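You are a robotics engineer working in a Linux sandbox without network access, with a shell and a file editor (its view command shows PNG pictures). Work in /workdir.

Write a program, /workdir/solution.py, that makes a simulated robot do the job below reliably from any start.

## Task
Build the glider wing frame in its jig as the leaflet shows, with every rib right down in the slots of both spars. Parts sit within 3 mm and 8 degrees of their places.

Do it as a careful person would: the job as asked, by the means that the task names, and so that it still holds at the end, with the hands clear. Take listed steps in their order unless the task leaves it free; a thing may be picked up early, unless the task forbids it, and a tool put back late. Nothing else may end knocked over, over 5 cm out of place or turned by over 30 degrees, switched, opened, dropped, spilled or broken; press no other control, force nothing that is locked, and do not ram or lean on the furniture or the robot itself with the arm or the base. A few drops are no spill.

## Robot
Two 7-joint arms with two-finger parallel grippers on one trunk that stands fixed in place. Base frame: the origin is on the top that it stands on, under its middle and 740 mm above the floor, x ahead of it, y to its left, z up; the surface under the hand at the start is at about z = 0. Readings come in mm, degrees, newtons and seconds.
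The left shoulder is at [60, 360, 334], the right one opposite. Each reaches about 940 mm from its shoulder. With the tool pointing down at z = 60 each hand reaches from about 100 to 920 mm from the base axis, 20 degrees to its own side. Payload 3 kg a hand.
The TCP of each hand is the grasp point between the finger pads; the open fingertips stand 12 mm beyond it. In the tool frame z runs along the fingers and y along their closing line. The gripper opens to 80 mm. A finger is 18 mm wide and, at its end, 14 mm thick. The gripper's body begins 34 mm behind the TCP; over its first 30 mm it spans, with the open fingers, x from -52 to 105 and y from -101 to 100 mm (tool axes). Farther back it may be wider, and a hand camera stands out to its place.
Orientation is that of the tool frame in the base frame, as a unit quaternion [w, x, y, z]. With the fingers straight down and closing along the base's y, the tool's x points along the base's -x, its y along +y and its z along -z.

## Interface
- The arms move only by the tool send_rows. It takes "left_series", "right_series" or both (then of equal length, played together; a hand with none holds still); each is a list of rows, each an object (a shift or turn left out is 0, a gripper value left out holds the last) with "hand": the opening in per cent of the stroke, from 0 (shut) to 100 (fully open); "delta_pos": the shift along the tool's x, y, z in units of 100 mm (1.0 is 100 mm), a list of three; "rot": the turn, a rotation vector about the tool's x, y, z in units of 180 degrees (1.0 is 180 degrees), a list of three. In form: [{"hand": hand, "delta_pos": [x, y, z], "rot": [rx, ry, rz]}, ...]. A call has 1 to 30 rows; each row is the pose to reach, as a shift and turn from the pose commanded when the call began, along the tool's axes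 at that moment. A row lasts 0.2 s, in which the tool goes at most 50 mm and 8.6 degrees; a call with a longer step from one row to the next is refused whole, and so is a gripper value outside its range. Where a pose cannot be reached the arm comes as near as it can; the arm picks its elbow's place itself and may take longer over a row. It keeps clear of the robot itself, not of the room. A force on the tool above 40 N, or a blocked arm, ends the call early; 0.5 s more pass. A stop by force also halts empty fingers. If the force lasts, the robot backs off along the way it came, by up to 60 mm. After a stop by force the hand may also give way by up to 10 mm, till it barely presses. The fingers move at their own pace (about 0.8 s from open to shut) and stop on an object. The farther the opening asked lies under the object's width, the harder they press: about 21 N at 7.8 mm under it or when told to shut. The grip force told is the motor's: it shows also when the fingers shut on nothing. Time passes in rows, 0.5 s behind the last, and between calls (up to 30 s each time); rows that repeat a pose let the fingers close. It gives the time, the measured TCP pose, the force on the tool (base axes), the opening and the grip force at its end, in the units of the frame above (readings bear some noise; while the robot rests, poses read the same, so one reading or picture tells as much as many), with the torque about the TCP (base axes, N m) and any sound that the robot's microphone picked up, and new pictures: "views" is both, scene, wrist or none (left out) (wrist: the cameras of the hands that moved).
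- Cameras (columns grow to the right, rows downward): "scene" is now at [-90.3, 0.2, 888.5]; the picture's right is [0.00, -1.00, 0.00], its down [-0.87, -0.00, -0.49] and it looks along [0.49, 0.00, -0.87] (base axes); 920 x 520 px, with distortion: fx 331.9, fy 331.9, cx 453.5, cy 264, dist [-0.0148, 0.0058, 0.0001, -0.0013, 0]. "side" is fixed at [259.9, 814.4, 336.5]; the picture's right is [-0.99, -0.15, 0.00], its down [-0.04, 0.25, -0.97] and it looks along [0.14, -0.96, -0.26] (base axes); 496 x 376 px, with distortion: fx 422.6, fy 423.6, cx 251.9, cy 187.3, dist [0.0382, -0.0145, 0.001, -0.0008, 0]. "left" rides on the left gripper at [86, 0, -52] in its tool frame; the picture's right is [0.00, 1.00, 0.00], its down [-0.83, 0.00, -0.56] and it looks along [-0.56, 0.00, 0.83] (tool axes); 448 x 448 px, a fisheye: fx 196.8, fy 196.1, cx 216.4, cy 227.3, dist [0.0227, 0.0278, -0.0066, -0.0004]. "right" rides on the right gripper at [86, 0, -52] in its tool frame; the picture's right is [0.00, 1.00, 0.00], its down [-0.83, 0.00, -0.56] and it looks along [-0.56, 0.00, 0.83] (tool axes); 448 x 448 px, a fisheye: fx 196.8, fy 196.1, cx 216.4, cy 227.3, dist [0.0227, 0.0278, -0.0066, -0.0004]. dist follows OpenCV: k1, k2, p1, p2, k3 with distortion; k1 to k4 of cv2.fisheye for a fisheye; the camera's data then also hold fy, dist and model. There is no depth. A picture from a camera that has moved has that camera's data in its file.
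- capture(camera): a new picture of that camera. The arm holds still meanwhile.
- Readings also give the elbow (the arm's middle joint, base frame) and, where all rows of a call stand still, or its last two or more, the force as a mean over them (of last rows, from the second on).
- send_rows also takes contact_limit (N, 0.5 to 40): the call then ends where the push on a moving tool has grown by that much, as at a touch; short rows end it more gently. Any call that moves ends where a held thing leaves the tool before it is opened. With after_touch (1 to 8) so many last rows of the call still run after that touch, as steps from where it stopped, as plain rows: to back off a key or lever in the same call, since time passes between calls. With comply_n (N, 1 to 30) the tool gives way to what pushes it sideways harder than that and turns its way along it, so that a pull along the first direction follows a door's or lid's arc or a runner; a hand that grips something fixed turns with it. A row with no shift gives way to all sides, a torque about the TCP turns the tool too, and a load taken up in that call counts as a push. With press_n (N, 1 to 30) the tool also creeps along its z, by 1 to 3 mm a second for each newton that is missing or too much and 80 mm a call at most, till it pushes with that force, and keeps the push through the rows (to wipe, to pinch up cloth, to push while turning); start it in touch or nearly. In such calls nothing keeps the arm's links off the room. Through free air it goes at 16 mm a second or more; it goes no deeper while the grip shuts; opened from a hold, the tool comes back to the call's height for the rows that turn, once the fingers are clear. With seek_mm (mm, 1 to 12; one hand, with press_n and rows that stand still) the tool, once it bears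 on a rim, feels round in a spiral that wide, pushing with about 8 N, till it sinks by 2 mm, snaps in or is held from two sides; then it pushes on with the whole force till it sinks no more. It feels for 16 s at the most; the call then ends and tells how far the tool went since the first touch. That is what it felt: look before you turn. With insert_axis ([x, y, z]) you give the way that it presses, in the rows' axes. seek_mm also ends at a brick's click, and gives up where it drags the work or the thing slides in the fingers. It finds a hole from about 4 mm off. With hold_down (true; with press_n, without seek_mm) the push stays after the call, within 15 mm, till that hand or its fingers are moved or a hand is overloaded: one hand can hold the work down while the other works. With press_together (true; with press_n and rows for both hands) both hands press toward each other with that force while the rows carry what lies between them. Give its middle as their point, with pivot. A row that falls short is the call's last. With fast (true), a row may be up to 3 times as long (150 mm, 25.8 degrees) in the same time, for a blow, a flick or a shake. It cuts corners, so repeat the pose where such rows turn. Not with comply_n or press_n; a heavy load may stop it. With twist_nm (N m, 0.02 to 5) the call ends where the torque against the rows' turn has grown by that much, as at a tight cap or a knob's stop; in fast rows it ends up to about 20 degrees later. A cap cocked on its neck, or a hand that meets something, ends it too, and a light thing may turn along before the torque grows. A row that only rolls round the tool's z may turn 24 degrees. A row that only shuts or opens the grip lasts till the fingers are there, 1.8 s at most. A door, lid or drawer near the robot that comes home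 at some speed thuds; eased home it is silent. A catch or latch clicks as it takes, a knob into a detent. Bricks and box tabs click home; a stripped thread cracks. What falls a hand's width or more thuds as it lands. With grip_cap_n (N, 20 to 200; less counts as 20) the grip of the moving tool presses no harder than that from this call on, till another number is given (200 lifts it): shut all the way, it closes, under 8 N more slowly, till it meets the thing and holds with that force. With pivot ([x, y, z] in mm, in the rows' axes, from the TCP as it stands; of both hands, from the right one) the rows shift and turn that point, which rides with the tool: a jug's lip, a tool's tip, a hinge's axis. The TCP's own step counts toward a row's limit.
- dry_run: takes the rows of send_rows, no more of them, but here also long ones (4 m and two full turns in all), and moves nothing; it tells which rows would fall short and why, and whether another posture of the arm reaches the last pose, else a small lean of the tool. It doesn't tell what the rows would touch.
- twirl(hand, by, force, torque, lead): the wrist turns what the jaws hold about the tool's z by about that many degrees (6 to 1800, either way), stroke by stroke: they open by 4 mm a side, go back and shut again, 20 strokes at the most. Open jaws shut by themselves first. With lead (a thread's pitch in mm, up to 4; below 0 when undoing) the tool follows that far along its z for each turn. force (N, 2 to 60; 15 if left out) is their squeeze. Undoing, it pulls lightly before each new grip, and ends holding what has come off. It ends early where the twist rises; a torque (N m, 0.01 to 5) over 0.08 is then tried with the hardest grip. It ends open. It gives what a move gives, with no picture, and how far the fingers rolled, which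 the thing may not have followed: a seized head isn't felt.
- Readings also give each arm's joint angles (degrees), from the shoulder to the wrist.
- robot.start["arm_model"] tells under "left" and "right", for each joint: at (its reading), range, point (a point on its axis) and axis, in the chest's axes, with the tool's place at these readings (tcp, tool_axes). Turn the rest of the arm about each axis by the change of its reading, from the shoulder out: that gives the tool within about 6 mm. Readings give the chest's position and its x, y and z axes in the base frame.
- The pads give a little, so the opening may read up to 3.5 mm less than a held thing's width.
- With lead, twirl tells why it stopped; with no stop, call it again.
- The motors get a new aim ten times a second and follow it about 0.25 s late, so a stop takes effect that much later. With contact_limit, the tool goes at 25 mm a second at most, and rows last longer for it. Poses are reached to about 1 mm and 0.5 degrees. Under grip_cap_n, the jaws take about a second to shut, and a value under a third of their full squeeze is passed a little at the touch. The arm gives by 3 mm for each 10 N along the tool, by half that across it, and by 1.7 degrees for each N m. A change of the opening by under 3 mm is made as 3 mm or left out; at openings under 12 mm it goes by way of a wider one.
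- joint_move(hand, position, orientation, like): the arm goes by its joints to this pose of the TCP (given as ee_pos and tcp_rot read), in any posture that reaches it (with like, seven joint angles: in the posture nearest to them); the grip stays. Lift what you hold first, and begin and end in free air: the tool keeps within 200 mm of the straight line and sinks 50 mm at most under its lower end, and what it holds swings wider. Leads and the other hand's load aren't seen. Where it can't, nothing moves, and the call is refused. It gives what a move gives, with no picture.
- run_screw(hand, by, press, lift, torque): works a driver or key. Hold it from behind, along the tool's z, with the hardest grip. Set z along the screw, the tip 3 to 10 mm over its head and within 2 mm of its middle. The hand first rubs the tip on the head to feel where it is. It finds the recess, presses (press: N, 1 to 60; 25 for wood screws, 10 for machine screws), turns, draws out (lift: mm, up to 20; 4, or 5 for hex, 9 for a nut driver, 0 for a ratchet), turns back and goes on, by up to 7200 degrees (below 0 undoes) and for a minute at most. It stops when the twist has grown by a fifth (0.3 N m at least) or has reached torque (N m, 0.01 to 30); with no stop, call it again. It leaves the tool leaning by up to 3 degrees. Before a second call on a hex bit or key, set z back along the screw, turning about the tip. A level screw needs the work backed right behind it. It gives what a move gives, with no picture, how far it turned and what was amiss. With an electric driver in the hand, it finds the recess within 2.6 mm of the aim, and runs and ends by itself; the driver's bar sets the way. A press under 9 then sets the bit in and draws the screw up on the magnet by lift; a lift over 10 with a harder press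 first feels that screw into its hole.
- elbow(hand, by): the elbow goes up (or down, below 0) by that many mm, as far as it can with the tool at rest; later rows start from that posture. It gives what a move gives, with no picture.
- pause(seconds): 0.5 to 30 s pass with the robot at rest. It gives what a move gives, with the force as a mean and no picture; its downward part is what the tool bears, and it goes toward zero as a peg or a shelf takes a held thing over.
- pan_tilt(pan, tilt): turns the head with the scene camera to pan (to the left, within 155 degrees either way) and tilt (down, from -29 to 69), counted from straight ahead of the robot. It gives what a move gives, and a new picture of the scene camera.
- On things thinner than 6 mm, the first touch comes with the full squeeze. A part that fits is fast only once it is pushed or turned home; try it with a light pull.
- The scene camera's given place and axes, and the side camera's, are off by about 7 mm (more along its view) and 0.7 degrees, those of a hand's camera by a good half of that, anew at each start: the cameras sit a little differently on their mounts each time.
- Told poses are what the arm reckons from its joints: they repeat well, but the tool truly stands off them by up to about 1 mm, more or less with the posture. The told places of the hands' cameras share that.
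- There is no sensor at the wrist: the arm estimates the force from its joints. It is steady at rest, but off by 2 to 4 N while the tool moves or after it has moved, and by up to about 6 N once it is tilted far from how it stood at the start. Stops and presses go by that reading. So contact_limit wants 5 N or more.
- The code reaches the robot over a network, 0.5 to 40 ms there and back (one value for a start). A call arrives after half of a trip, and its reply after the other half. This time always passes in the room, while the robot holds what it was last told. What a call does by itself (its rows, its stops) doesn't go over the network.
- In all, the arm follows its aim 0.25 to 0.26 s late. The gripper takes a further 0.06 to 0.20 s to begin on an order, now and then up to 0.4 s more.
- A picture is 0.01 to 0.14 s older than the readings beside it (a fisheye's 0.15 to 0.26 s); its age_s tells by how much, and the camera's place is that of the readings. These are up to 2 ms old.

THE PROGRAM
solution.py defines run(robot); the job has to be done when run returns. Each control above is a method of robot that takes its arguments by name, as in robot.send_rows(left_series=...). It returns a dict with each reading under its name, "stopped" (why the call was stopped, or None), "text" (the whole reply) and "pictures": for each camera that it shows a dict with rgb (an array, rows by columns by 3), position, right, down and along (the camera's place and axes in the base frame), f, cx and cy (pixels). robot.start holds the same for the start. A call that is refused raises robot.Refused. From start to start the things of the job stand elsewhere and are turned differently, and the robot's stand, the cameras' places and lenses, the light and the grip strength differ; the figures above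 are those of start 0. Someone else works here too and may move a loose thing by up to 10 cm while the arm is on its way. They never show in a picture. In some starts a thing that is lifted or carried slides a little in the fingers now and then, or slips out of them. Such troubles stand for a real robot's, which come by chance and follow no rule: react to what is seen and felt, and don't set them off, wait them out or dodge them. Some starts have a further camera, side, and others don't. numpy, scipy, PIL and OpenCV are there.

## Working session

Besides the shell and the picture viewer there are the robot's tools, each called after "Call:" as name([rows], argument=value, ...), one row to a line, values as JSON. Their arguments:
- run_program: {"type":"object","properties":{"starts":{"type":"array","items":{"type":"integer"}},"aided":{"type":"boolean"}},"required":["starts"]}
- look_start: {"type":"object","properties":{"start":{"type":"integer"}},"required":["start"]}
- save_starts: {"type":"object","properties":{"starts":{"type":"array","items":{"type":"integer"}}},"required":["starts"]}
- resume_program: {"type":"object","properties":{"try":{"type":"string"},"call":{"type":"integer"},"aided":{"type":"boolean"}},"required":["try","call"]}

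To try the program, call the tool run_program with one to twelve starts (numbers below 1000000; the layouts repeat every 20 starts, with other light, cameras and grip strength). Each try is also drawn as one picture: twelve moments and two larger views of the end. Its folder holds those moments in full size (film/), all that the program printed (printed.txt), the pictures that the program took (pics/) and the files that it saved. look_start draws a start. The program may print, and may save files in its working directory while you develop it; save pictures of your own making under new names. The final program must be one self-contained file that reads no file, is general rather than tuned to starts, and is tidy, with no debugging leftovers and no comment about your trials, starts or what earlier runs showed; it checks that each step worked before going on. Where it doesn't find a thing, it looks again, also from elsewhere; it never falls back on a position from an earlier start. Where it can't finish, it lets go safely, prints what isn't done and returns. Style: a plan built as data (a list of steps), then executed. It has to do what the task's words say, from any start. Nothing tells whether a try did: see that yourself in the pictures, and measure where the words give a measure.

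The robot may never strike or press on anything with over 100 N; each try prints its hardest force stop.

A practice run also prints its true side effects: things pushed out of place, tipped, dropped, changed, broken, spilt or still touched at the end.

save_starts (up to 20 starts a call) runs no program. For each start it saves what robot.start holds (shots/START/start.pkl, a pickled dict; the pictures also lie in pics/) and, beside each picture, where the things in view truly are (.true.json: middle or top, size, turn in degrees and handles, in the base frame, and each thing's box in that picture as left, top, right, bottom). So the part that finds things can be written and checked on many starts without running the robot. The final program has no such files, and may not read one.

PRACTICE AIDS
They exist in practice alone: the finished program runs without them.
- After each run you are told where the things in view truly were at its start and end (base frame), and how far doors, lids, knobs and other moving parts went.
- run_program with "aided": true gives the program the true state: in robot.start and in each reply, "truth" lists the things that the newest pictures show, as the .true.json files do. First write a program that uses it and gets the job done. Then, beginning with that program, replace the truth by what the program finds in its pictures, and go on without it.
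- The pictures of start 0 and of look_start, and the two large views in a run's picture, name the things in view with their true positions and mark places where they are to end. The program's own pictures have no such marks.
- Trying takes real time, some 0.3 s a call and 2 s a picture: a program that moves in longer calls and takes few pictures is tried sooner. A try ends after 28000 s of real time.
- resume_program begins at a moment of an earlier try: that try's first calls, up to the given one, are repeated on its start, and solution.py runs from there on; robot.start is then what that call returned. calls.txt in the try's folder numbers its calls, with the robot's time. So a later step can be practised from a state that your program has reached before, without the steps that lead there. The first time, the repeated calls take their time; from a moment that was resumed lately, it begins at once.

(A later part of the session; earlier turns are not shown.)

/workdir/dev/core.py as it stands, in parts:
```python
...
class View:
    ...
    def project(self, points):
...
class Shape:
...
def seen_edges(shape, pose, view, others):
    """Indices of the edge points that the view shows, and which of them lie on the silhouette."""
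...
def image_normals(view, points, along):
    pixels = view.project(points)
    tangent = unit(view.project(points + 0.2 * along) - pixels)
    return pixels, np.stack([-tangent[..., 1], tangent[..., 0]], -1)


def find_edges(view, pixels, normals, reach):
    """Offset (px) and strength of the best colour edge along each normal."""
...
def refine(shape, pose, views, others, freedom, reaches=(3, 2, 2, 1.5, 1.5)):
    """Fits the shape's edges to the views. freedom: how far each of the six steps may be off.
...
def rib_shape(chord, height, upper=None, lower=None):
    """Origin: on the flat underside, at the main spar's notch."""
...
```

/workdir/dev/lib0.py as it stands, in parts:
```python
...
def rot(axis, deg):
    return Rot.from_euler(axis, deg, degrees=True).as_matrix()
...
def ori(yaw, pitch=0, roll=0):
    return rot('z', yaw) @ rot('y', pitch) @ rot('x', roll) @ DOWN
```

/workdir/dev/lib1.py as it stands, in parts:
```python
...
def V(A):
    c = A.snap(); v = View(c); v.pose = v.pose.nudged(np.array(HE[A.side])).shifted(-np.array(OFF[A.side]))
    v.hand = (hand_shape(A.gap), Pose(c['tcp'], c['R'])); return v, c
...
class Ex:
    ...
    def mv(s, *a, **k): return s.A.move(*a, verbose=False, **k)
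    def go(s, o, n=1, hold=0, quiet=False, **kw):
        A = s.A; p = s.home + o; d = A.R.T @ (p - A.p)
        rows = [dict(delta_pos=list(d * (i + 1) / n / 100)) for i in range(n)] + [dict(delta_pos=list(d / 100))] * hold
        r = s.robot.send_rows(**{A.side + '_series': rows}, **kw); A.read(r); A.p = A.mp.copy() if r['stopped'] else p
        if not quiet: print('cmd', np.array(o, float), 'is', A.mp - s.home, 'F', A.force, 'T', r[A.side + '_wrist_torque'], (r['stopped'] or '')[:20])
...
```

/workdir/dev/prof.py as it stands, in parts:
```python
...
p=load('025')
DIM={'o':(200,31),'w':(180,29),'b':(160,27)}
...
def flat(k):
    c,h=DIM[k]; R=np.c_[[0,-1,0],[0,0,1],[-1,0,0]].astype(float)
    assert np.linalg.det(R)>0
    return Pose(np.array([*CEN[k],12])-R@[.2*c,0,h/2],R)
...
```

View /workdir/z.png

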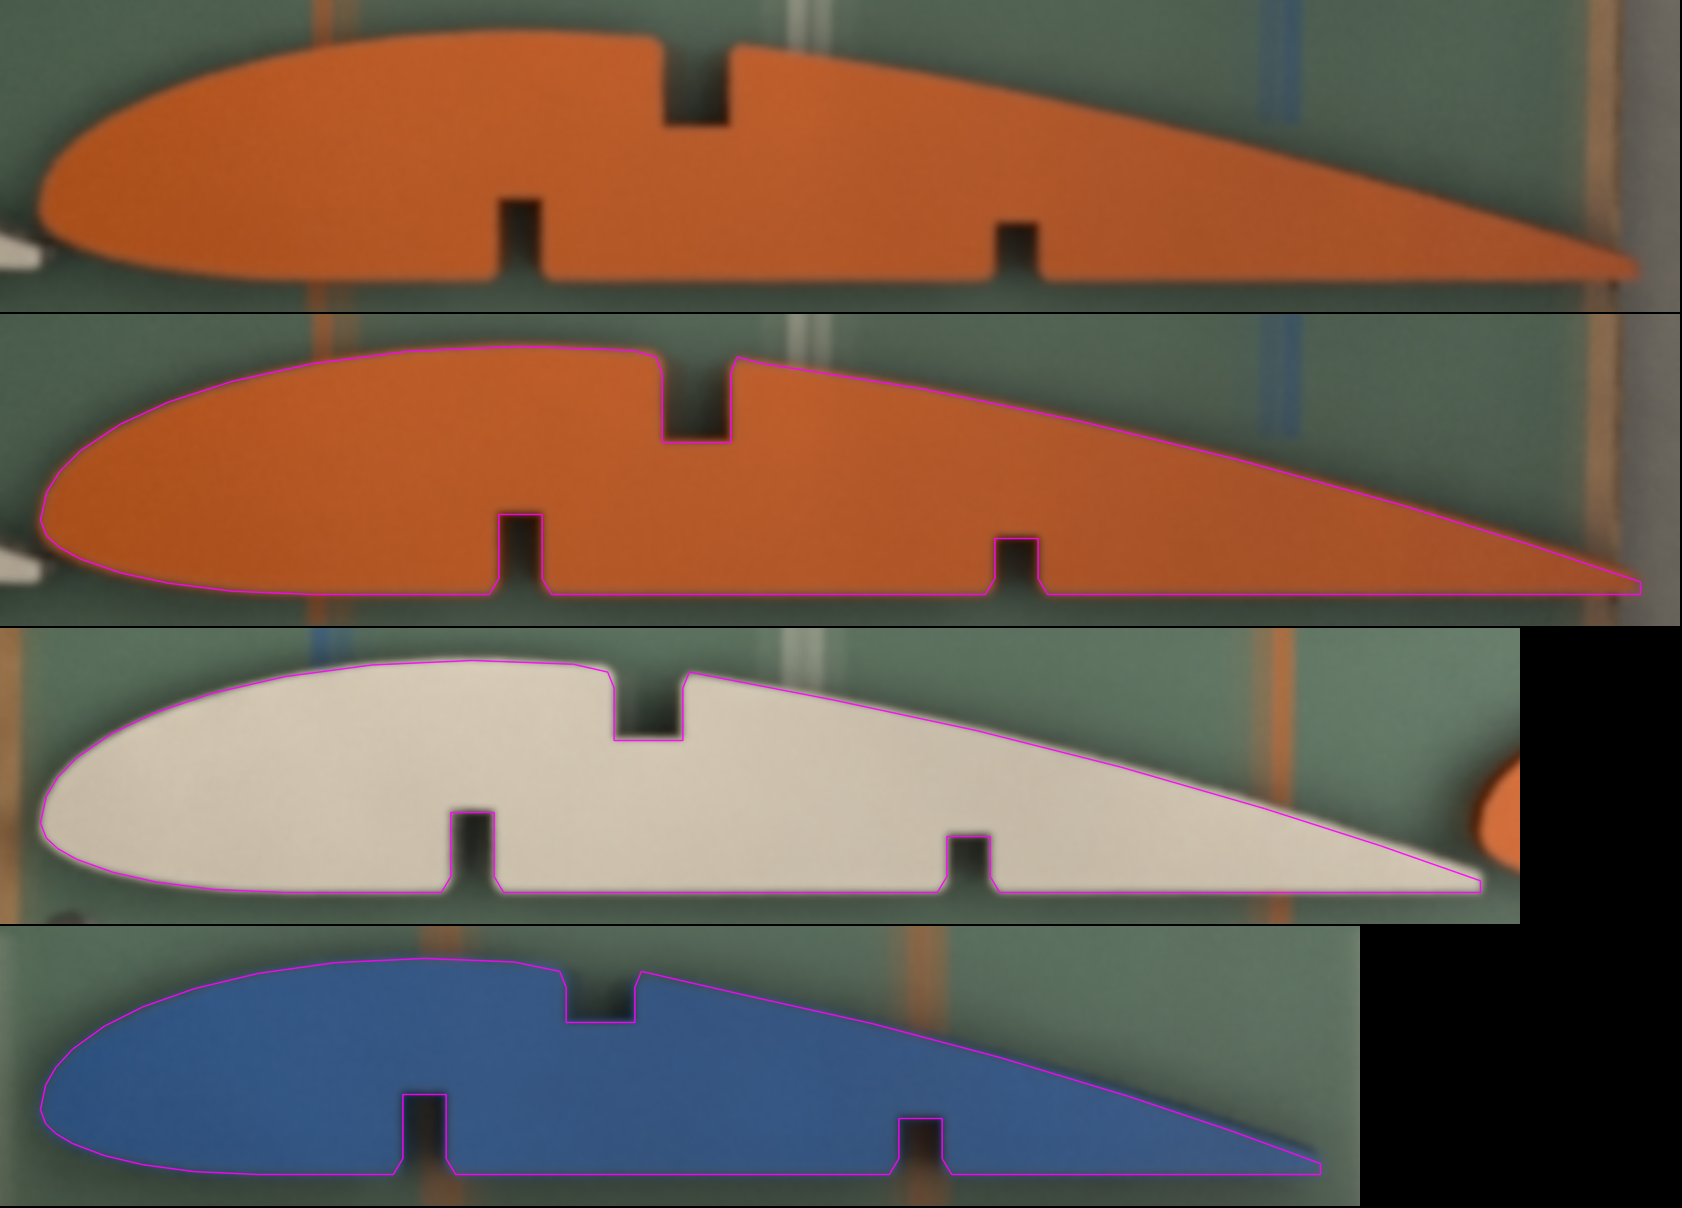

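```bash
cd /workdir/dev; cat > prof2.py <<'E'
from prof import *
import sys
for gam in (1,2.2):
  print('gamma',gam)
  for k in 'owb':
    c,h=DIM[k]; vs=[V(p[f'{k}{i}'],'left',80) for i in range(6)]
    for v in vs: v.smooth=cv2.GaussianBlur(255*(v.rgb/255)**gam,(0,0),.7)*(1 if gam==1 else 1.5)
    po,sh=refine(RIB[k],flat(k),vs,[],[3,0,3,0,3,0],(6,4,3,2,2,1.5))
    S=rib_shape(c,h); S=Shape(*S.prisms,spacing=1.0); rec=[]
    for v in vs:
        pv,_=refine(RIB[k],po,[v],[],[1,0,1,0,1,0],(2,1.5,1.5))
        idx,rim=seen_edges(S,pv,v,[]); idx=idx[rim&(abs(S.along[idx,1])<.5)]
        P=S.points[idx]; px,n=image_normals(v,pv(P),S.along[idx]@pv.R.T); off,st=find_edges(v,px,n,2)
        g=((v.project(pv(P+.1*S.face_a[idx]))-px)*n).sum(1)/.1
        ok=(st>5)&(abs(g)>1.2); rec.append(np.c_[P[:,0],P[:,2],S.face_a[idx,0],S.face_a[idx,2],off/g][ok])
    r=np.concatenate(rec); s=r[:,0]/c+.3
    bins=[0,.004,.012,.025,.05,.08,.12,.17,.23,.3,.37,.5,.55,.65,.75,.85,.93,.995]
    notch=(abs(r[:,0])<4)&(r[:,1]<11)|(abs(r[:,0]-62)<4)&(r[:,1]<8)|(abs(r[:,0]-22)<6)&(r[:,1]>18)
    f=lambda m: '%5.2f'%np.median(r[m,4]) if m.sum()>1 else '    -'
    print(k,'top  ',' '.join(f(~notch&(r[:,3]>0)&(s>=a)&(s<b)) for a,b in zip(bins,bins[1:])))
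    print(k,'under',' '.join(f(~notch&(r[:,3]<0)&(s>=a)&(s<b)) for a,b in zip(bins,bins[1:])),'end',f((s>.999)))
    print(k,'notch',[(f(notch&(abs(r[:,0]-x)<6)&(r[:,2]>.99)),f(notch&(abs(r[:,0]-x)<6)&(r[:,2]<-.99)),f(notch&(abs(r[:,0]-x)<3)&(abs(r[:,3])>.99)&(r[:,1]>3))) for x in(0,62,22)])
E
python3 prof2.py
```

```text
gamma 1
o top    0.21  0.18  0.09  0.02 -0.11 -0.06  0.06  0.21  0.37  0.28  0.22  0.21  0.18  0.21  0.31  0.47  0.59
o under  0.39  0.44  0.43  0.31  0.14  0.05  0.05  0.02  0.01  0.03  0.03  0.05  0.04  0.05  0.04  0.05 -0.02 end -0.10
o notch [(' 0.10', ' 0.02', '-0.19'), (' 0.00', ' 0.00', '-0.23'), ('-0.04', ' 0.06', ' 0.26')]
w top    0.17  0.07  0.00  0.03 -0.04 -0.02  0.13  0.28  0.36  0.28 -0.02  0.08  0.21  0.26  0.35  0.57  0.84
w under  0.31  0.34  0.32  0.29  0.10  0.04  0.04  0.01  0.02  0.03  0.02  0.00 -0.02  0.04  0.03  0.03  0.01 end  0.16
w notch [(' 0.22', ' 0.12', '-0.30'), (' 0.08', '-0.06', '-0.20'), (' 0.03', ' 0.07', ' 0.26')]
b top    0.08  0.01  0.03 -0.04 -0.17 -0.15 -0.02  0.10  0.17  0.06 -0.25 -0.14  0.04  0.07  0.20  0.36  0.58
b under  0.22  0.30  0.26  0.11  0.00 -0.06 -0.01 -0.01  0.01  0.04  0.04  0.03  0.06  0.07  0.08  0.06  0.18 end -0.03
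b notch [('-0.05', ' 0.02', '-0.24'), (' 0.10', '-0.02', '-0.09'), ('-0.02', ' 0.02', '-0.08')]
gamma 2.2
o top   -0.12 -0.26 -0.31 -0.34 -0.46 -0.41 -0.25 -0.10  0.01 -0.06 -0.01 -0.12 -0.14 -0.13 -0.05  0.04  0.26
o under  0.02  0.24  0.24  0.16  0.01 -0.12 -0.04 -0.04 -0.07 -0.05 -0.04 -0.02 -0.01 -0.00 -0.01  0.02  0.01 end -0.60
o notch [('-0.09', '-0.27', '-0.27'), ('-0.25', '-0.17', '-0.29'), ('-0.13', '-0.09', '-0.11')]
w top   -0.18 -0.10 -0.20 -0.21 -0.31 -0.27 -0.12  0.01  0.06 -0.02 -0.30 -0.15 -0.03 -0.02  0.07  0.21  0.37
w under  0.14  0.12  0.19  0.15  0.01 -0.04 -0.03 -0.03 -0.04 -0.01 -0.01 -0.02 -0.00  0.05  0.03  0.07  0.05 end  0.02
w notch [('-0.21', '-0.18', '-0.37'), ('-0.14', '-0.29', '-0.27'), ('-0.06', '-0.14', '-0.03')]
b top   -0.18 -0.25 -0.23 -0.33 -0.43 -0.37 -0.33 -0.14 -0.06 -0.17 -0.45 -0.36 -0.23 -0.14 -0.09  0.10  0.36
b under  0.08  0.09  0.09  0.04 -0.07 -0.08 -0.04 -0.08 -0.06 -0.06 -0.05 -0.00 -0.01 -0.01  0.02  0.01  0.02 end -0.19
b notch [('-0.16', '-0.15', '-0.27'), ('-0.24', '-0.25', '-0.26'), ('-0.08', '-0.05', '-0.31')]
```

```bash
cd /workdir
cat > dev/base.py <<'E'

class Spy:
    """logs changes of the truth"""
    def __init__(s, robot):
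        s.r, s.start, s.known, s.tag, s.held, s.n = robot, robot.start, [], '', None, 0; s.see(robot.start)
    def see(s, r):
        T = r.get('truth') or []
        for t in T:
            c = np.array(t['centre'])
            same = [k for k in s.known if k['name'] == t['name'] and sorted(k['size']) == sorted(t['size'])]
            if not same or (t['name'] == 'wing rib' and s.n == 0) or (t['name'] not in ('wing rib',) and s.n == 0): s.known.append(dict(t)); continue
            k = min(same, key=lambda k: np.linalg.norm(c - k['centre']))
            if k is not s.held and 'motor' not in t['name'] and (np.linalg.norm(c - k['centre']) > 4 or abs(t['tilt'] - k['tilt']) > 8): print('   !! moved', s.tag, t['name'], k['centre'], k['yaw'], '->', t['centre'], t['yaw'], t['tilt'])
            k.update(t)
        s.n += 1
    def __getattr__(s, name):
        def f(**kw):
            r = getattr(s.r, name)(**kw); s.see(r)
            extra = [l for l in r['text'].split('\n') if any(w in l for w in ('leant', 'short', 'sound', 'thud', 'heard', 'left the', 'slid', 'slip', 'click'))]
            if extra or r['stopped']: print('   ##', s.tag, r['stopped'], extra)
            return r
        return f

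def run(robot):
    robot = S = Spy(robot)
    EL, ER = Ex(robot, 'left', (0, 0, 0)), Ex(robot, 'right', (0, 0, 0))
    find = lambda name, near=None: min([k for k in S.known if k['name'] == name], key=lambda k: 0 if near is None else np.linalg.norm(np.array(k['centre']) - near))
    Y0 = find('main spar')['centre'][1]
    def park(E): E.mv([520, Y0 + (340 if E is EL else -340), 260], ori(0))
    def rel(E, k, tag):
        A = E.A; print('   ', tag, 'rel', (np.array(k['centre']) - A.mp).round(0), k['yaw'], k['tilt'], 'gap', A.gap)
    def push(E, h, goal, limit, step=3, rows=2, wig=None):
        A = E.A; out = []; fix = np.zeros(2); z0 = 99; tries = 0
        for _ in range(16):
            fix = (fix - 0.5 * (A.mp - E.home)[:2]).clip(-1, 1)
            E.go([fix[0], fix[1], h], rows, quiet=True); z = A.mp[2] - E.home[2]; out.append('%.1f/%.0f' % (z, A.force[2]))
            if z < goal + .7: break
            if wig and A.force[2] > 15 and z0 - z < 1 and tries < 3:
                tries += 1; a = .6 + .6 * tries
                for o in ([a, 0], [-a, 0], [0, 0]) if z < 15 else ([0, a], [0, -a], [0, 0]):
                    E.go([fix[0] + o[0], fix[1] + o[1], h], 2, quiet=True); z = A.mp[2] - E.home[2]; out.append('(%.1f)' % z)
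                    if z < z0 - 2: break
                if z < goal + .7: break
            elif A.force[2] > limit: break
            z0 = z; h -= min(step, max(1.2, z - goal)) if A.force[2] < 17 or not wig else 1
        print('   push', ' '.join(out))
    for E in (EL, ER): E.mv(E.A.p + [-100, 0, 20]); park(E)
    robot.pan_tilt(pan=-5, tilt=62)
    E = EL; A = E.A; E.mv([420, Y0 + 250, 260]); E.mv([400, Y0, 150], ori(-90), hand=20)
    def long(name, h, tilt, X, seat, up):
        S.tag = name; k = find(name); c = np.array(k['centre']); yaw = (k['yaw'] + 180) % 180 - 180
        R = rot('y', -tilt) @ ori(yaw); ax = -R[:, 2]
        g = c - [0, 0, h / 2] + ax * up + [0, 0, 2.5 * np.sin(np.radians(tilt))]
        E.mv(g + ax * 60, R, hand=22); E.mv(g + ax * 20); E.mv(g, step=10, hold=1); E.mv(hand=0, hold=3); S.held = k; rel(E, k, name + ' gripped')
        E.mv(A.p + ax * 15, step=5); E.mv(A.p + ax * 30, step=15); rel(E, k, 'lifted')
        E.mv([X, Y0, seat + up + 40], ori(-90), step=30); E.home = np.array([X, Y0, seat + up]); E.go([0, 0, 14], 3, quiet=True); rel(E, k, 'above')
        push(E, 10, -3, 12, rows=3)
        E.mv(A.mp + [0, 0, .5]); E.mv(hand=15, hold=2); E.mv(A.p + [0, 0, 60], hand=20); S.held = None; print(name, k['centre'], k['yaw'], k['tilt'])
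    long('rear spar', 14, 8, 317, 9, 14); long('main spar', 20, 22, 255, 9, 20)
    E.mv([400, Y0 + 200, 130], ori(0))
    for E, y, Yt, H, Hr in ((EL, 300, -30, 31, 23.2), (ER, -345, 30, 31, 23.2), (EL, 255, -90, 29, 20.3), (ER, -255, 90, 29, 20.3), (EL, 345, -150, 27, 17.3), (ER, -300, 150, 27, 17.3)):
        A = E.A; S.tag = f'rib {y}'; k = find('wing rib', [370, Y0 + y, 23]); pre = 3.5
        g = np.array([335, Y0 + y, 38.])
        E.mv(g + [40, 0, 70], ori(0, 14), hand=20); E.mv(g + [0, 0, 22]); E.mv(g, step=11, hold=1)
        E.mv(hand=0, hold=3); S.held = k; rel(E, k, S.tag + ' gripped'); grip = A.mp - [335, Y0 + y, 8]; grip[1] = 0; E.mv(g + [10, 0, 50], step=15); rel(E, k, 'lifted')
        E.home = np.array([255 + (.6 if E is EL else 0), Y0 + Yt, 9]) + rot('y', -pre) @ grip
        E.mv([g[0], Y0 + Yt / 2, g[2] + 50], step=30); E.mv(E.home + [0, 0, 50], ori(0, 14 - pre), step=30)
        E.go([0, 0, 24], 3, quiet=True); rel(E, k, 'above')
        push(E, 18, 5.5, 24, wig=True)
        E.mv(A.mp + [0, 0, .5]); E.mv(hand=14, hold=2); E.mv(A.p + [0, 0, 20], ori(0, 10)); E.mv(hand=0, hold=2)
        for x, top, start, goal in ((64, Hr, 9, 2.5), (-3, H + 1.2, 4, -4), (64, Hr, 2, -4)):
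            E.home = np.array([255 + x, Y0 + Yt, 9 + top + 11.8])
            E.mv([E.home[0], E.home[1], A.p[2]]); E.go([0, 0, start + 3], 3, quiet=True)
            push(E, start, goal, 20, rows=4)
            E.mv([E.home[0], E.home[1], 9 + H + 12 + 12])
        S.held = None; print(S.tag, k['centre'], k['yaw'], k['tilt'], k['foot_top_z'])
        E.mv([375, Y0 + Yt / 2, 110]); E.mv([400, Y0 + np.sign(y) * 300, 120]); park(E)
    E = EL; A = E.A; E.mv([420, Y0 + 250, 260]); E.mv([400, Y0, 150], ori(-90), hand=20)
    long('carbon tube', 8, 0, 277, 28, 14)
    E.mv([400, Y0 + 250, 200]); park(E)
    E = ER; A = E.A; S.tag = 'saddle'; k = find('servo saddle'); lf = find('leaflet')
    E.mv([500, Y0 - 320, 200], hand=40)
    c = np.array(k['centre']); yaw = (k['yaw'] + 90) % 180 - 90
    if c[0] > 520 and lf['centre'][1] - 210 - c[1] < 125: print('saddle near leaflet'); return
    E.mv([c[0], c[1], 120], ori(yaw)); c = np.array(k['centre']); yaw = (k['yaw'] + 90) % 180 - 90
    E.mv([c[0], c[1], 70], ori(yaw)); E.mv([c[0], c[1], 34], step=10); E.mv(hand=0, hold=3); S.held = k; rel(E, k, 'saddle gripped')
    E.mv(A.p + [0, 0, 60], step=15); E.mv([440, Y0 - 300, 100]); E.mv([317, Y0, 90], ori(90)); E.home = np.array([317, Y0, 43.]); E.go([0, 0, 30], 2, quiet=True); rel(E, k, 'above')
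    push(E, 24, -4, 20, rows=3); E.mv(A.mp + [0, 0, .5]); E.mv(hand=25, hold=2); E.mv(A.p + [0, 0, 80]); print('saddle', k['centre'], k['yaw'], k['tilt'])
E
cat dev/lib0.py dev/core.py dev/lib1.py dev/base.py > solution.py
```

```text
(no output)
```

Call:
run_program(starts=[0,1,2,3], aided=true)

```text
start 0: the program ran to its end; ended at 423 s after 347 calls; force stops 0; side effects: none; picture: runs/026_start0/film.png
truly, at the start (base frame, mm): main spar middle [521.0, -55.0, 20.0], turned -90.0 degrees; rear spar middle [485.0, -55.0, 17.0], turned -90.0 degrees; wing rib middle [367.0, 290.0, 22.0], turned -90.0 degrees; wing rib middle [375.0, 245.0, 24.0], turned -90.0 degrees; wing rib middle [371.0, 200.0, 23.0], turned -90.0 degrees; wing rib middle [371.0, -310.0, 23.0], turned -90.0 degrees; wing rib middle [367.0, -355.0, 22.0], turned -90.0 degrees; wing rib middle [375.0, -400.0, 24.0], turned -90.0 degrees; carbon tube middle [449.0, -55.0, 14.0], turned -90.0 degrees; servo saddle middle [614.0, -390.0, 20.0], turned -166.0 degrees; leaflet middle [649.0, -71.0, 133.0], turned -90.0 degrees; balsa carton middle [500.0, 420.0, 30.0], turned 0.0 degrees; film carton middle [500.0, -530.0, 30.0], turned 180.0 degrees
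truly, at the end (base frame, mm): main spar middle [255.0, -56.0, 19.0], turned -90.0 degrees; rear spar middle [317.0, -56.0, 16.0], turned -90.0 degrees; wing rib middle [287.0, -206.0, 23.0], turned -90.0 degrees; wing rib middle [295.0, -86.0, 25.0], turned -90.0 degrees; wing rib middle [291.0, -145.0, 24.0], turned -90.0 degrees; wing rib middle [291.0, 34.0, 24.0], turned -90.0 degrees; wing rib middle [287.0, 94.0, 23.0], turned -90.0 degrees; wing rib middle [295.0, -25.0, 25.0], turned -90.0 degrees; carbon tube middle [278.0, -56.0, 32.0], turned -90.0 degrees; servo saddle middle [614.0, -390.0, 20.0], turned -166.0 degrees; film carton middle [500.0, -530.0, 30.0], turned 180.0 degrees; balsa carton middle [500.0, 420.0, 30.0], turned 0.0 degrees; leaflet middle [649.0, -71.0, 133.0], turned -90.0 degrees; clip-in motor middle [525.0, 666.0, 35.0], turned -90.0 degrees
.0, 24.0] -90.0 1
   !! moved carbon tube wing rib [291.0, -145.0, 24.0] -90.0 -> [291.0, 34.0, 24.0] -90.0 1
   !! moved carbon tube wing rib [295.0, -86.0, 25.0] -90.0 -> [295.0, -25.0, 25.0] -90.0 0
   push 10.7/0 7.2/-0 4.1/-1 1.9/-0 0.3/5 0.2/12
   !! moved carbon tube wing rib [295.0, -25.0, 25.0] -90.0 -> [295.0, -86.0, 25.0] -90.0 1
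   !! moved carbon tube wing rib [291.0, 34.0, 24.0] -90.0 -> [291.0, -145.0, 24.0] -90.0 1
   !! moved carbon tube wing rib [291.0, -145.0, 24.0] -90.0 -> [291.0, 34.0, 24.0] -90.0 1
   !! moved carbon tube wing rib [295.0, -86.0, 25.0] -90.0 -> [295.0, -25.0, 25.0] -90.0 0
   !! moved carbon tube wing rib [295.0, -25.0, 25.0] -90.0 -> [295.0, -86.0, 25.0] -90.0 1
   !! moved carbon tube wing rib [291.0, 34.0, 24.0] -90.0 -> [291.0, -145.0, 24.0] -90.0 1
   !! moved carbon tube wing rib [291.0, -145.0, 24.0] -90.0 -> [291.0, 34.0, 24.0] -90.0 1
   !! moved carbon tube wing rib [295.0, -86.0, 25.0] -90.0 -> [295.0, -25.0, 25.0] -90.0 0
   !! moved carbon tube wing rib [295.0, -25.0, 25.0] -90.0 -> [295.0, -86.0, 25.0] -90.0 1
   !! moved carbon tube wing rib [291.0, 34.0, 24.0] -90.0 -> [291.0, -145.0, 24.0] -90.0 1
   !! moved carbon tube wing rib [291.0, -145.0, 24.0] -90.0 -> [291.0, 34.0, 24.0] -90.0 1
   !! moved carbon tube wing rib [295.0, -86.0, 25.0] -90.0 -> [295.0, -25.0, 25.0] -90.0 0
carbon tube [278.0, -56.0, 32.0] -90.0 0
   !! moved carbon tube wing rib [295.0, -25.0, 25.0] -90.0 -> [295.0, -86.0, 25.0] -90.0 1
   !! moved carbon tube wing rib [291.0, 34.0, 24.0] -90.0 -> [291.0, -145.0, 24.0] -90.0 1
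   !! moved carbon tube wing rib [291.0, -145.0, 24.0] -90.0 -> [291.0, 34.0, 24.0] -90.0 1
   !! moved carbon tube wing rib [295.0, -86.0, 25.0] -90.0 -> [295.0, -25.0, 25.0] -90.0 0
   !! moved carbon tube wing rib [295.0, -25.0, 25.0] -90.0 -> [295.0, -86.0, 25.0] -90.0 1
   !! moved carbon tube wing rib [291.0, 34.0, 24.0] -90.0 -> [291.0, -145.0, 24.0] -90.0 1
   !! moved carbon tube wing rib [291.0, -145.0, 24.0] -90.0 -> [291.0, 34.0, 24.0] -90.0 1
   !! moved carbon tube wing rib [295.0, -86.0, 25.0] -90.0 -> [295.0, -25.0, 25.0] -90.0 0
   !! moved saddle wing rib [295.0, -25.0, 25.0] -90.0 -> [295.0, -86.0, 25.0] -90.0 1
   !! moved saddle wing rib [291.0, 34.0, 24.0] -90.0 -> [291.0, -145.0, 24.0] -90.0 1
   !! moved saddle wing rib [291.0, -145.0, 24.0] -90.0 -> [291.0, 34.0, 24.0] -90.0 1
   !! moved saddle wing rib [295.0, -86.0, 25.0] -90.0 -> [295.0, -25.0, 25.0] -90.0 0
saddle near leaflet

start 1: the program ran to its end; ended at 418 s after 335 calls; force stops 1, the hardest at 51 N; side effects: none; picture: runs/026_start1/film.png
truly, at the start (base frame, mm): main spar middle [521.0, -55.0, 20.0], turned -90.0 degrees; rear spar middle [485.0, -55.0, 17.0], turned -90.0 degrees; wing rib middle [367.0, 290.0, 22.0], turned -90.0 degrees; wing rib middle [375.0, 245.0, 24.0], turned -90.0 degrees; wing rib middle [371.0, 200.0, 23.0], turned -90.0 degrees; wing rib middle [371.0, -310.0, 23.0], turned -90.0 degrees; wing rib middle [367.0, -355.0, 22.0], turned -90.0 degrees; wing rib middle [375.0, -400.0, 24.0], turned -90.0 degrees; carbon tube middle [430.0, -68.0, 4.0], turned -90.0 degrees; servo saddle middle [642.0, -339.0, 20.0], turned 123.0 degrees; leaflet middle [650.0, -47.0, 133.0], turned -91.0 degrees; balsa carton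 middle [500.0, 420.0, 30.0], turned 0.0 degrees; film carton middle [500.0, -530.0, 30.0], turned 180.0 degrees
truly, at the end (base frame, mm): main spar middle [249.0, -55.0, 22.0], turned -93.0 degrees; rear spar middle [311.0, -58.0, 19.0], turned -93.0 degrees; wing rib middle [274.0, -206.0, 23.0], turned -93.0 degrees; wing rib middle [288.0, -87.0, 27.0], turned -93.0 degrees; wing rib middle [281.0, -147.0, 25.0], turned -93.0 degrees; wing rib middle [290.0, 33.0, 28.0], turned -93.0 degrees; wing rib middle [289.0, 93.0, 28.0], turned -92.0 degrees; wing rib middle [290.0, -27.0, 28.0], turned -93.0 degrees; carbon tube middle [431.0, -68.0, 4.0], turned -90.0 degrees; servo saddle middle [642.0, -339.0, 20.0], turned 123.0 degrees; film carton middle [500.0, -530.0, 30.0], turned 180.0 degrees; balsa carton middle [500.0, 420.0, 30.0], turned 0.0 degrees; leaflet middle [650.0, -47.0, 133.0], turned -91.0 degrees; clip-in motor middle [525.0, 666.0, 35.0], turned -90.0 degrees
ng rib [291.0, 35.0, 24.0] -90.0 -> [291.0, -145.0, 24.0] -90.0 1
   !! moved carbon tube wing rib [291.0, -145.0, 24.0] -90.0 -> [291.0, 35.0, 24.0] -90.0 2
   !! moved carbon tube wing rib [295.0, -85.0, 25.0] -90.0 -> [295.0, -25.0, 25.0] -90.0 0
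   !! moved carbon tube wing rib [295.0, -25.0, 25.0] -90.0 -> [294.0, -85.0, 26.0] -90.0 1
   !! moved carbon tube wing rib [291.0, 35.0, 24.0] -90.0 -> [291.0, -145.0, 24.0] -90.0 1
   !! moved carbon tube wing rib [291.0, -145.0, 24.0] -90.0 -> [291.0, 35.0, 24.0] -90.0 2
   !! moved carbon tube wing rib [294.0, -85.0, 26.0] -90.0 -> [294.0, -25.0, 26.0] -90.0 1
   !! moved carbon tube main spar [254.0, -55.0, 19.0] -90.0 -> [249.0, -55.0, 22.0] -93.0 2
   !! moved carbon tube rear spar [317.0, -55.0, 16.0] -90.0 -> [311.0, -58.0, 19.0] -93.0 1
   !! moved carbon tube wing rib [287.0, -205.0, 23.0] -90.0 -> [274.0, -206.0, 23.0] -93.0 3
   !! moved carbon tube wing rib [294.0, -25.0, 26.0] -90.0 -> [288.0, -87.0, 27.0] -93.0 1
   !! moved carbon tube wing rib [291.0, 35.0, 24.0] -90.0 -> [281.0, -147.0, 25.0] -93.0 2
   !! moved carbon tube wing rib [281.0, -147.0, 25.0] -93.0 -> [290.0, 33.0, 28.0] -93.0 2
   !! moved carbon tube wing rib [287.0, 95.0, 23.0] -90.0 -> [289.0, 93.0, 28.0] -92.0 3
   !! moved carbon tube wing rib [288.0, -87.0, 27.0] -93.0 -> [290.0, -27.0, 28.0] -93.0 2
carbon tube [431.0, -68.0, 4.0] -90.0 0
   !! moved carbon tube wing rib [290.0, -27.0, 28.0] -93.0 -> [288.0, -87.0, 27.0] -93.0 1
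   !! moved carbon tube wing rib [290.0, 33.0, 28.0] -93.0 -> [281.0, -147.0, 25.0] -93.0 2
   !! moved carbon tube wing rib [281.0, -147.0, 25.0] -93.0 -> [290.0, 33.0, 28.0] -93.0 2
   !! moved carbon tube wing rib [288.0, -87.0, 27.0] -93.0 -> [290.0, -27.0, 28.0] -93.0 2
   !! moved carbon tube wing rib [290.0, -27.0, 28.0] -93.0 -> [288.0, -87.0, 27.0] -93.0 1
   !! moved carbon tube wing rib [290.0, 33.0, 28.0] -93.0 -> [281.0, -147.0, 25.0] -93.0 2
   !! moved carbon tube wing rib [281.0, -147.0, 25.0] -93.0 -> [290.0, 33.0, 28.0] -93.0 2
   !! moved carbon tube wing rib [288.0, -87.0, 27.0] -93.0 -> [290.0, -27.0, 28.0] -93.0 2
   !! moved saddle wing rib [290.0, -27.0, 28.0] -93.0 -> [288.0, -87.0, 27.0] -93.0 1
   !! moved saddle wing rib [290.0, 33.0, 28.0] -93.0 -> [281.0, -147.0, 25.0] -93.0 2
   !! moved saddle wing rib [281.0, -147.0, 25.0] -93.0 -> [290.0, 33.0, 28.0] -93.0 2
   !! moved saddle wing rib [288.0, -87.0, 27.0] -93.0 -> [290.0, -27.0, 28.0] -93.0 2
saddle near leaflet

start 2: the program ran to its end; ended at 447 s after 355 calls; force stops 0; side effects: none; picture: runs/026_start2/film.png
truly, at the start (base frame, mm): main spar middle [521.0, -105.0, 20.0], turned -90.0 degrees; rear spar middle [485.0, -105.0, 17.0], turned -90.0 degrees; wing rib middle [367.0, 240.0, 22.0], turned -90.0 degrees; wing rib middle [375.0, 195.0, 24.0], turned -90.0 degrees; wing rib middle [371.0, 150.0, 23.0], turned -90.0 degrees; wing rib middle [371.0, -360.0, 23.0], turned -90.0 degrees; wing rib middle [367.0, -405.0, 22.0], turned -90.0 degrees; wing rib middle [375.0, -450.0, 24.0], turned -90.0 degrees; carbon tube middle [449.0, -105.0, 14.0], turned -90.0 degrees; servo saddle middle [582.0, -460.0, 20.0], turned -132.0 degrees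; leaflet middle [644.0, -97.0, 133.0], turned -91.0 degrees; balsa carton middle [500.0, 370.0, 30.0], turned 0.0 degrees; film carton middle [500.0, -580.0, 30.0], turned -180.0 degrees
truly, at the end (base frame, mm): main spar middle [256.0, -105.0, 19.0], turned -90.0 degrees; rear spar middle [317.0, -105.0, 16.0], turned -90.0 degrees; wing rib middle [287.0, -254.0, 23.0], turned -90.0 degrees; wing rib middle [295.0, -135.0, 25.0], turned -90.0 degrees; wing rib middle [291.0, -195.0, 24.0], turned -90.0 degrees; wing rib middle [291.0, -15.0, 24.0], turned -90.0 degrees; wing rib middle [287.0, 46.0, 23.0], turned -90.0 degrees; wing rib middle [295.0, -74.0, 25.0], turned -90.0 degrees; carbon tube middle [277.0, -105.0, 32.0], turned -90.0 degrees; servo saddle middle [317.0, -105.0, 29.0], turned -90.0 degrees; balsa carton middle [500.0, 370.0, 30.0], turned 0.0 degrees; leaflet middle [644.0, -97.0, 133.0], turned -91.0 degrees; clip-in motor middle [524.0, 616.0, 35.0], turned -90.0 degrees
   !! moved saddle wing rib [291.0, -15.0, 24.0] -90.0 -> [291.0, -195.0, 24.0] -90.0 0
   !! moved saddle wing rib [291.0, -195.0, 24.0] -90.0 -> [291.0, -15.0, 24.0] -90.0 2
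   !! moved saddle wing rib [295.0, -135.0, 25.0] -90.0 -> [295.0, -74.0, 25.0] -90.0 1
   !! moved saddle wing rib [295.0, -74.0, 25.0] -90.0 -> [295.0, -135.0, 25.0] -90.0 0
   !! moved saddle wing rib [291.0, -15.0, 24.0] -90.0 -> [291.0, -195.0, 24.0] -90.0 0
   !! moved saddle wing rib [291.0, -195.0, 24.0] -90.0 -> [291.0, -15.0, 24.0] -90.0 2
   !! moved saddle wing rib [295.0, -135.0, 25.0] -90.0 -> [295.0, -74.0, 25.0] -90.0 0
   !! moved saddle wing rib [295.0, -74.0, 25.0] -90.0 -> [295.0, -135.0, 25.0] -90.0 0
   !! moved saddle wing rib [291.0, -15.0, 24.0] -90.0 -> [291.0, -195.0, 24.0] -90.0 0
   !! moved saddle wing rib [291.0, -195.0, 24.0] -90.0 -> [291.0, -15.0, 24.0] -90.0 2
   !! moved saddle wing rib [295.0, -135.0, 25.0] -90.0 -> [295.0, -74.0, 25.0] -90.0 0
   !! moved saddle wing rib [295.0, -74.0, 25.0] -90.0 -> [295.0, -135.0, 25.0] -90.0 0
   !! moved saddle wing rib [291.0, -15.0, 24.0] -90.0 -> [291.0, -195.0, 24.0] -90.0 0
   !! moved saddle wing rib [291.0, -195.0, 24.0] -90.0 -> [291.0, -15.0, 24.0] -90.0 2
   !! moved saddle wing rib [295.0, -135.0, 25.0] -90.0 -> [295.0, -74.0, 25.0] -90.0 0
   push 24.3/0 20.7/1 17.8/1 15.3/1 11.8/0 8.5/1 6.1/1 2.3/0 0.2/3 0.1/9 0.2/19 0.1/28
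   !! moved saddle wing rib [295.0, -74.0, 25.0] -90.0 -> [295.0, -135.0, 25.0] -90.0 0
   !! moved saddle wing rib [291.0, -15.0, 24.0] -90.0 -> [291.0, -195.0, 24.0] -90.0 0
   !! moved saddle wing rib [291.0, -195.0, 24.0] -90.0 -> [291.0, -15.0, 24.0] -90.0 2
   !! moved saddle wing rib [295.0, -135.0, 25.0] -90.0 -> [295.0, -74.0, 25.0] -90.0 0
   !! moved saddle wing rib [295.0, -74.0, 25.0] -90.0 -> [295.0, -135.0, 25.0] -90.0 0
   !! moved saddle wing rib [291.0, -15.0, 24.0] -90.0 -> [291.0, -195.0, 24.0] -90.0 0
   !! moved saddle wing rib [291.0, -195.0, 24.0] -90.0 -> [291.0, -15.0, 24.0] -90.0 2
   !! moved saddle wing rib [295.0, -135.0, 25.0] -90.0 -> [295.0, -74.0, 25.0] -90.0 0
   !! moved saddle wing rib [295.0, -74.0, 25.0] -90.0 -> [295.0, -135.0, 25.0] -90.0 0
   !! moved saddle wing rib [291.0, -15.0, 24.0] -90.0 -> [291.0, -195.0, 24.0] -90.0 0
   !! moved saddle wing rib [291.0, -195.0, 24.0] -90.0 -> [291.0, -15.0, 24.0] -90.0 2
   !! moved saddle wing rib [295.0, -135.0, 25.0] -90.0 -> [295.0, -74.0, 25.0] -90.0 0
saddle [317.0, -105.0, 29.0] -90.0 0

start 3: the program ran to its end; ended at 434 s after 341 calls; force stops 2, the hardest at 51 N; side effects: none; picture: runs/026_start3/film.png
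truly, at the start (base frame, mm): main spar middle [521.0, -55.0, 20.0], turned -90.0 degrees; rear spar middle [485.0, -55.0, 17.0], turned -90.0 degrees; wing rib middle [367.0, 290.0, 22.0], turned -90.0 degrees; wing rib middle [375.0, 245.0, 24.0], turned -90.0 degrees; wing rib middle [371.0, 200.0, 23.0], turned -90.0 degrees; wing rib middle [371.0, -310.0, 23.0], turned -90.0 degrees; wing rib middle [367.0, -355.0, 22.0], turned -90.0 degrees; wing rib middle [375.0, -400.0, 24.0], turned -90.0 degrees; carbon tube middle [449.0, -55.0, 14.0], turned -90.0 degrees; servo saddle middle [651.0, -336.0, 20.0], turned 78.0 degrees; leaflet middle [644.0, -28.0, 133.0], turned -92.0 degrees; balsa carton middle [500.0, 420.0, 30.0], turned 0.0 degrees; film carton middle [500.0, -530.0, 30.0], turned 180.0 degrees
truly, at the end (base frame, mm): main spar middle [256.0, -55.0, 19.0], turned -90.0 degrees; rear spar middle [317.0, -55.0, 16.0], turned -90.0 degrees; wing rib middle [287.0, -205.0, 23.0], turned -90.0 degrees; wing rib middle [295.0, -85.0, 25.0], turned -90.0 degrees; wing rib middle [291.0, -145.0, 24.0], turned -90.0 degrees; wing rib middle [291.0, 35.0, 24.0], turned -90.0 degrees; wing rib middle [287.0, 95.0, 23.0], turned -90.0 degrees; wing rib middle [295.0, -25.0, 25.0], turned -90.0 degrees; carbon tube middle [277.0, -56.0, 33.0], turned -90.0 degrees; servo saddle middle [651.0, -336.0, 20.0], turned 78.0 degrees; film carton middle [500.0, -530.0, 30.0], turned 180.0 degrees; balsa carton middle [500.0, 420.0, 30.0], turned 0.0 degrees; leaflet middle [644.0, -28.0, 133.0], turned -92.0 degrees; clip-in motor middle [525.0, 666.0, 35.0], turned -90.0 degrees
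5.0, 24.0] -90.0 1
   !! moved carbon tube wing rib [291.0, -145.0, 24.0] -90.0 -> [291.0, 35.0, 24.0] -90.0 0
   !! moved carbon tube wing rib [295.0, -85.0, 25.0] -90.0 -> [295.0, -25.0, 25.0] -90.0 0
   push 10.1/-0 6.9/0 3.6/-1 1.6/0 1.1/7 0.6/13
   !! moved carbon tube wing rib [295.0, -25.0, 25.0] -90.0 -> [295.0, -85.0, 25.0] -90.0 1
   !! moved carbon tube wing rib [291.0, 35.0, 24.0] -90.0 -> [291.0, -145.0, 24.0] -90.0 1
   !! moved carbon tube wing rib [291.0, -145.0, 24.0] -90.0 -> [291.0, 35.0, 24.0] -90.0 0
   !! moved carbon tube wing rib [295.0, -85.0, 25.0] -90.0 -> [295.0, -25.0, 25.0] -90.0 0
   !! moved carbon tube wing rib [295.0, -25.0, 25.0] -90.0 -> [295.0, -85.0, 25.0] -90.0 1
   !! moved carbon tube wing rib [291.0, 35.0, 24.0] -90.0 -> [291.0, -145.0, 24.0] -90.0 1
   !! moved carbon tube wing rib [291.0, -145.0, 24.0] -90.0 -> [291.0, 35.0, 24.0] -90.0 0
   !! moved carbon tube wing rib [295.0, -85.0, 25.0] -90.0 -> [295.0, -25.0, 25.0] -90.0 0
   !! moved carbon tube wing rib [295.0, -25.0, 25.0] -90.0 -> [295.0, -85.0, 25.0] -90.0 1
   !! moved carbon tube wing rib [291.0, 35.0, 24.0] -90.0 -> [291.0, -145.0, 24.0] -90.0 1
   !! moved carbon tube wing rib [291.0, -145.0, 24.0] -90.0 -> [291.0, 35.0, 24.0] -90.0 0
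   !! moved carbon tube wing rib [295.0, -85.0, 25.0] -90.0 -> [295.0, -25.0, 25.0] -90.0 0
carbon tube [277.0, -56.0, 33.0] -90.0 0
   !! moved carbon tube wing rib [295.0, -25.0, 25.0] -90.0 -> [295.0, -85.0, 25.0] -90.0 1
   !! moved carbon tube wing rib [291.0, 35.0, 24.0] -90.0 -> [291.0, -145.0, 24.0] -90.0 1
   !! moved carbon tube wing rib [291.0, -145.0, 24.0] -90.0 -> [291.0, 35.0, 24.0] -90.0 0
   !! moved carbon tube wing rib [295.0, -85.0, 25.0] -90.0 -> [295.0, -25.0, 25.0] -90.0 0
   !! moved carbon tube wing rib [295.0, -25.0, 25.0] -90.0 -> [295.0, -85.0, 25.0] -90.0 1
   !! moved carbon tube wing rib [291.0, 35.0, 24.0] -90.0 -> [291.0, -145.0, 24.0] -90.0 1
   !! moved carbon tube wing rib [291.0, -145.0, 24.0] -90.0 -> [291.0, 35.0, 24.0] -90.0 0
   !! moved carbon tube wing rib [295.0, -85.0, 25.0] -90.0 -> [295.0, -25.0, 25.0] -90.0 0
   !! moved saddle wing rib [295.0, -25.0, 25.0] -90.0 -> [295.0, -85.0, 25.0] -90.0 1
   !! moved saddle wing rib [291.0, 35.0, 24.0] -90.0 -> [291.0, -145.0, 24.0] -90.0 1
   !! moved saddle wing rib [291.0, -145.0, 24.0] -90.0 -> [291.0, 35.0, 24.0] -90.0 0
   !! moved saddle wing rib [295.0, -85.0, 25.0] -90.0 -> [295.0, -25.0, 25.0] -90.0 0
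saddle near leaflet
```

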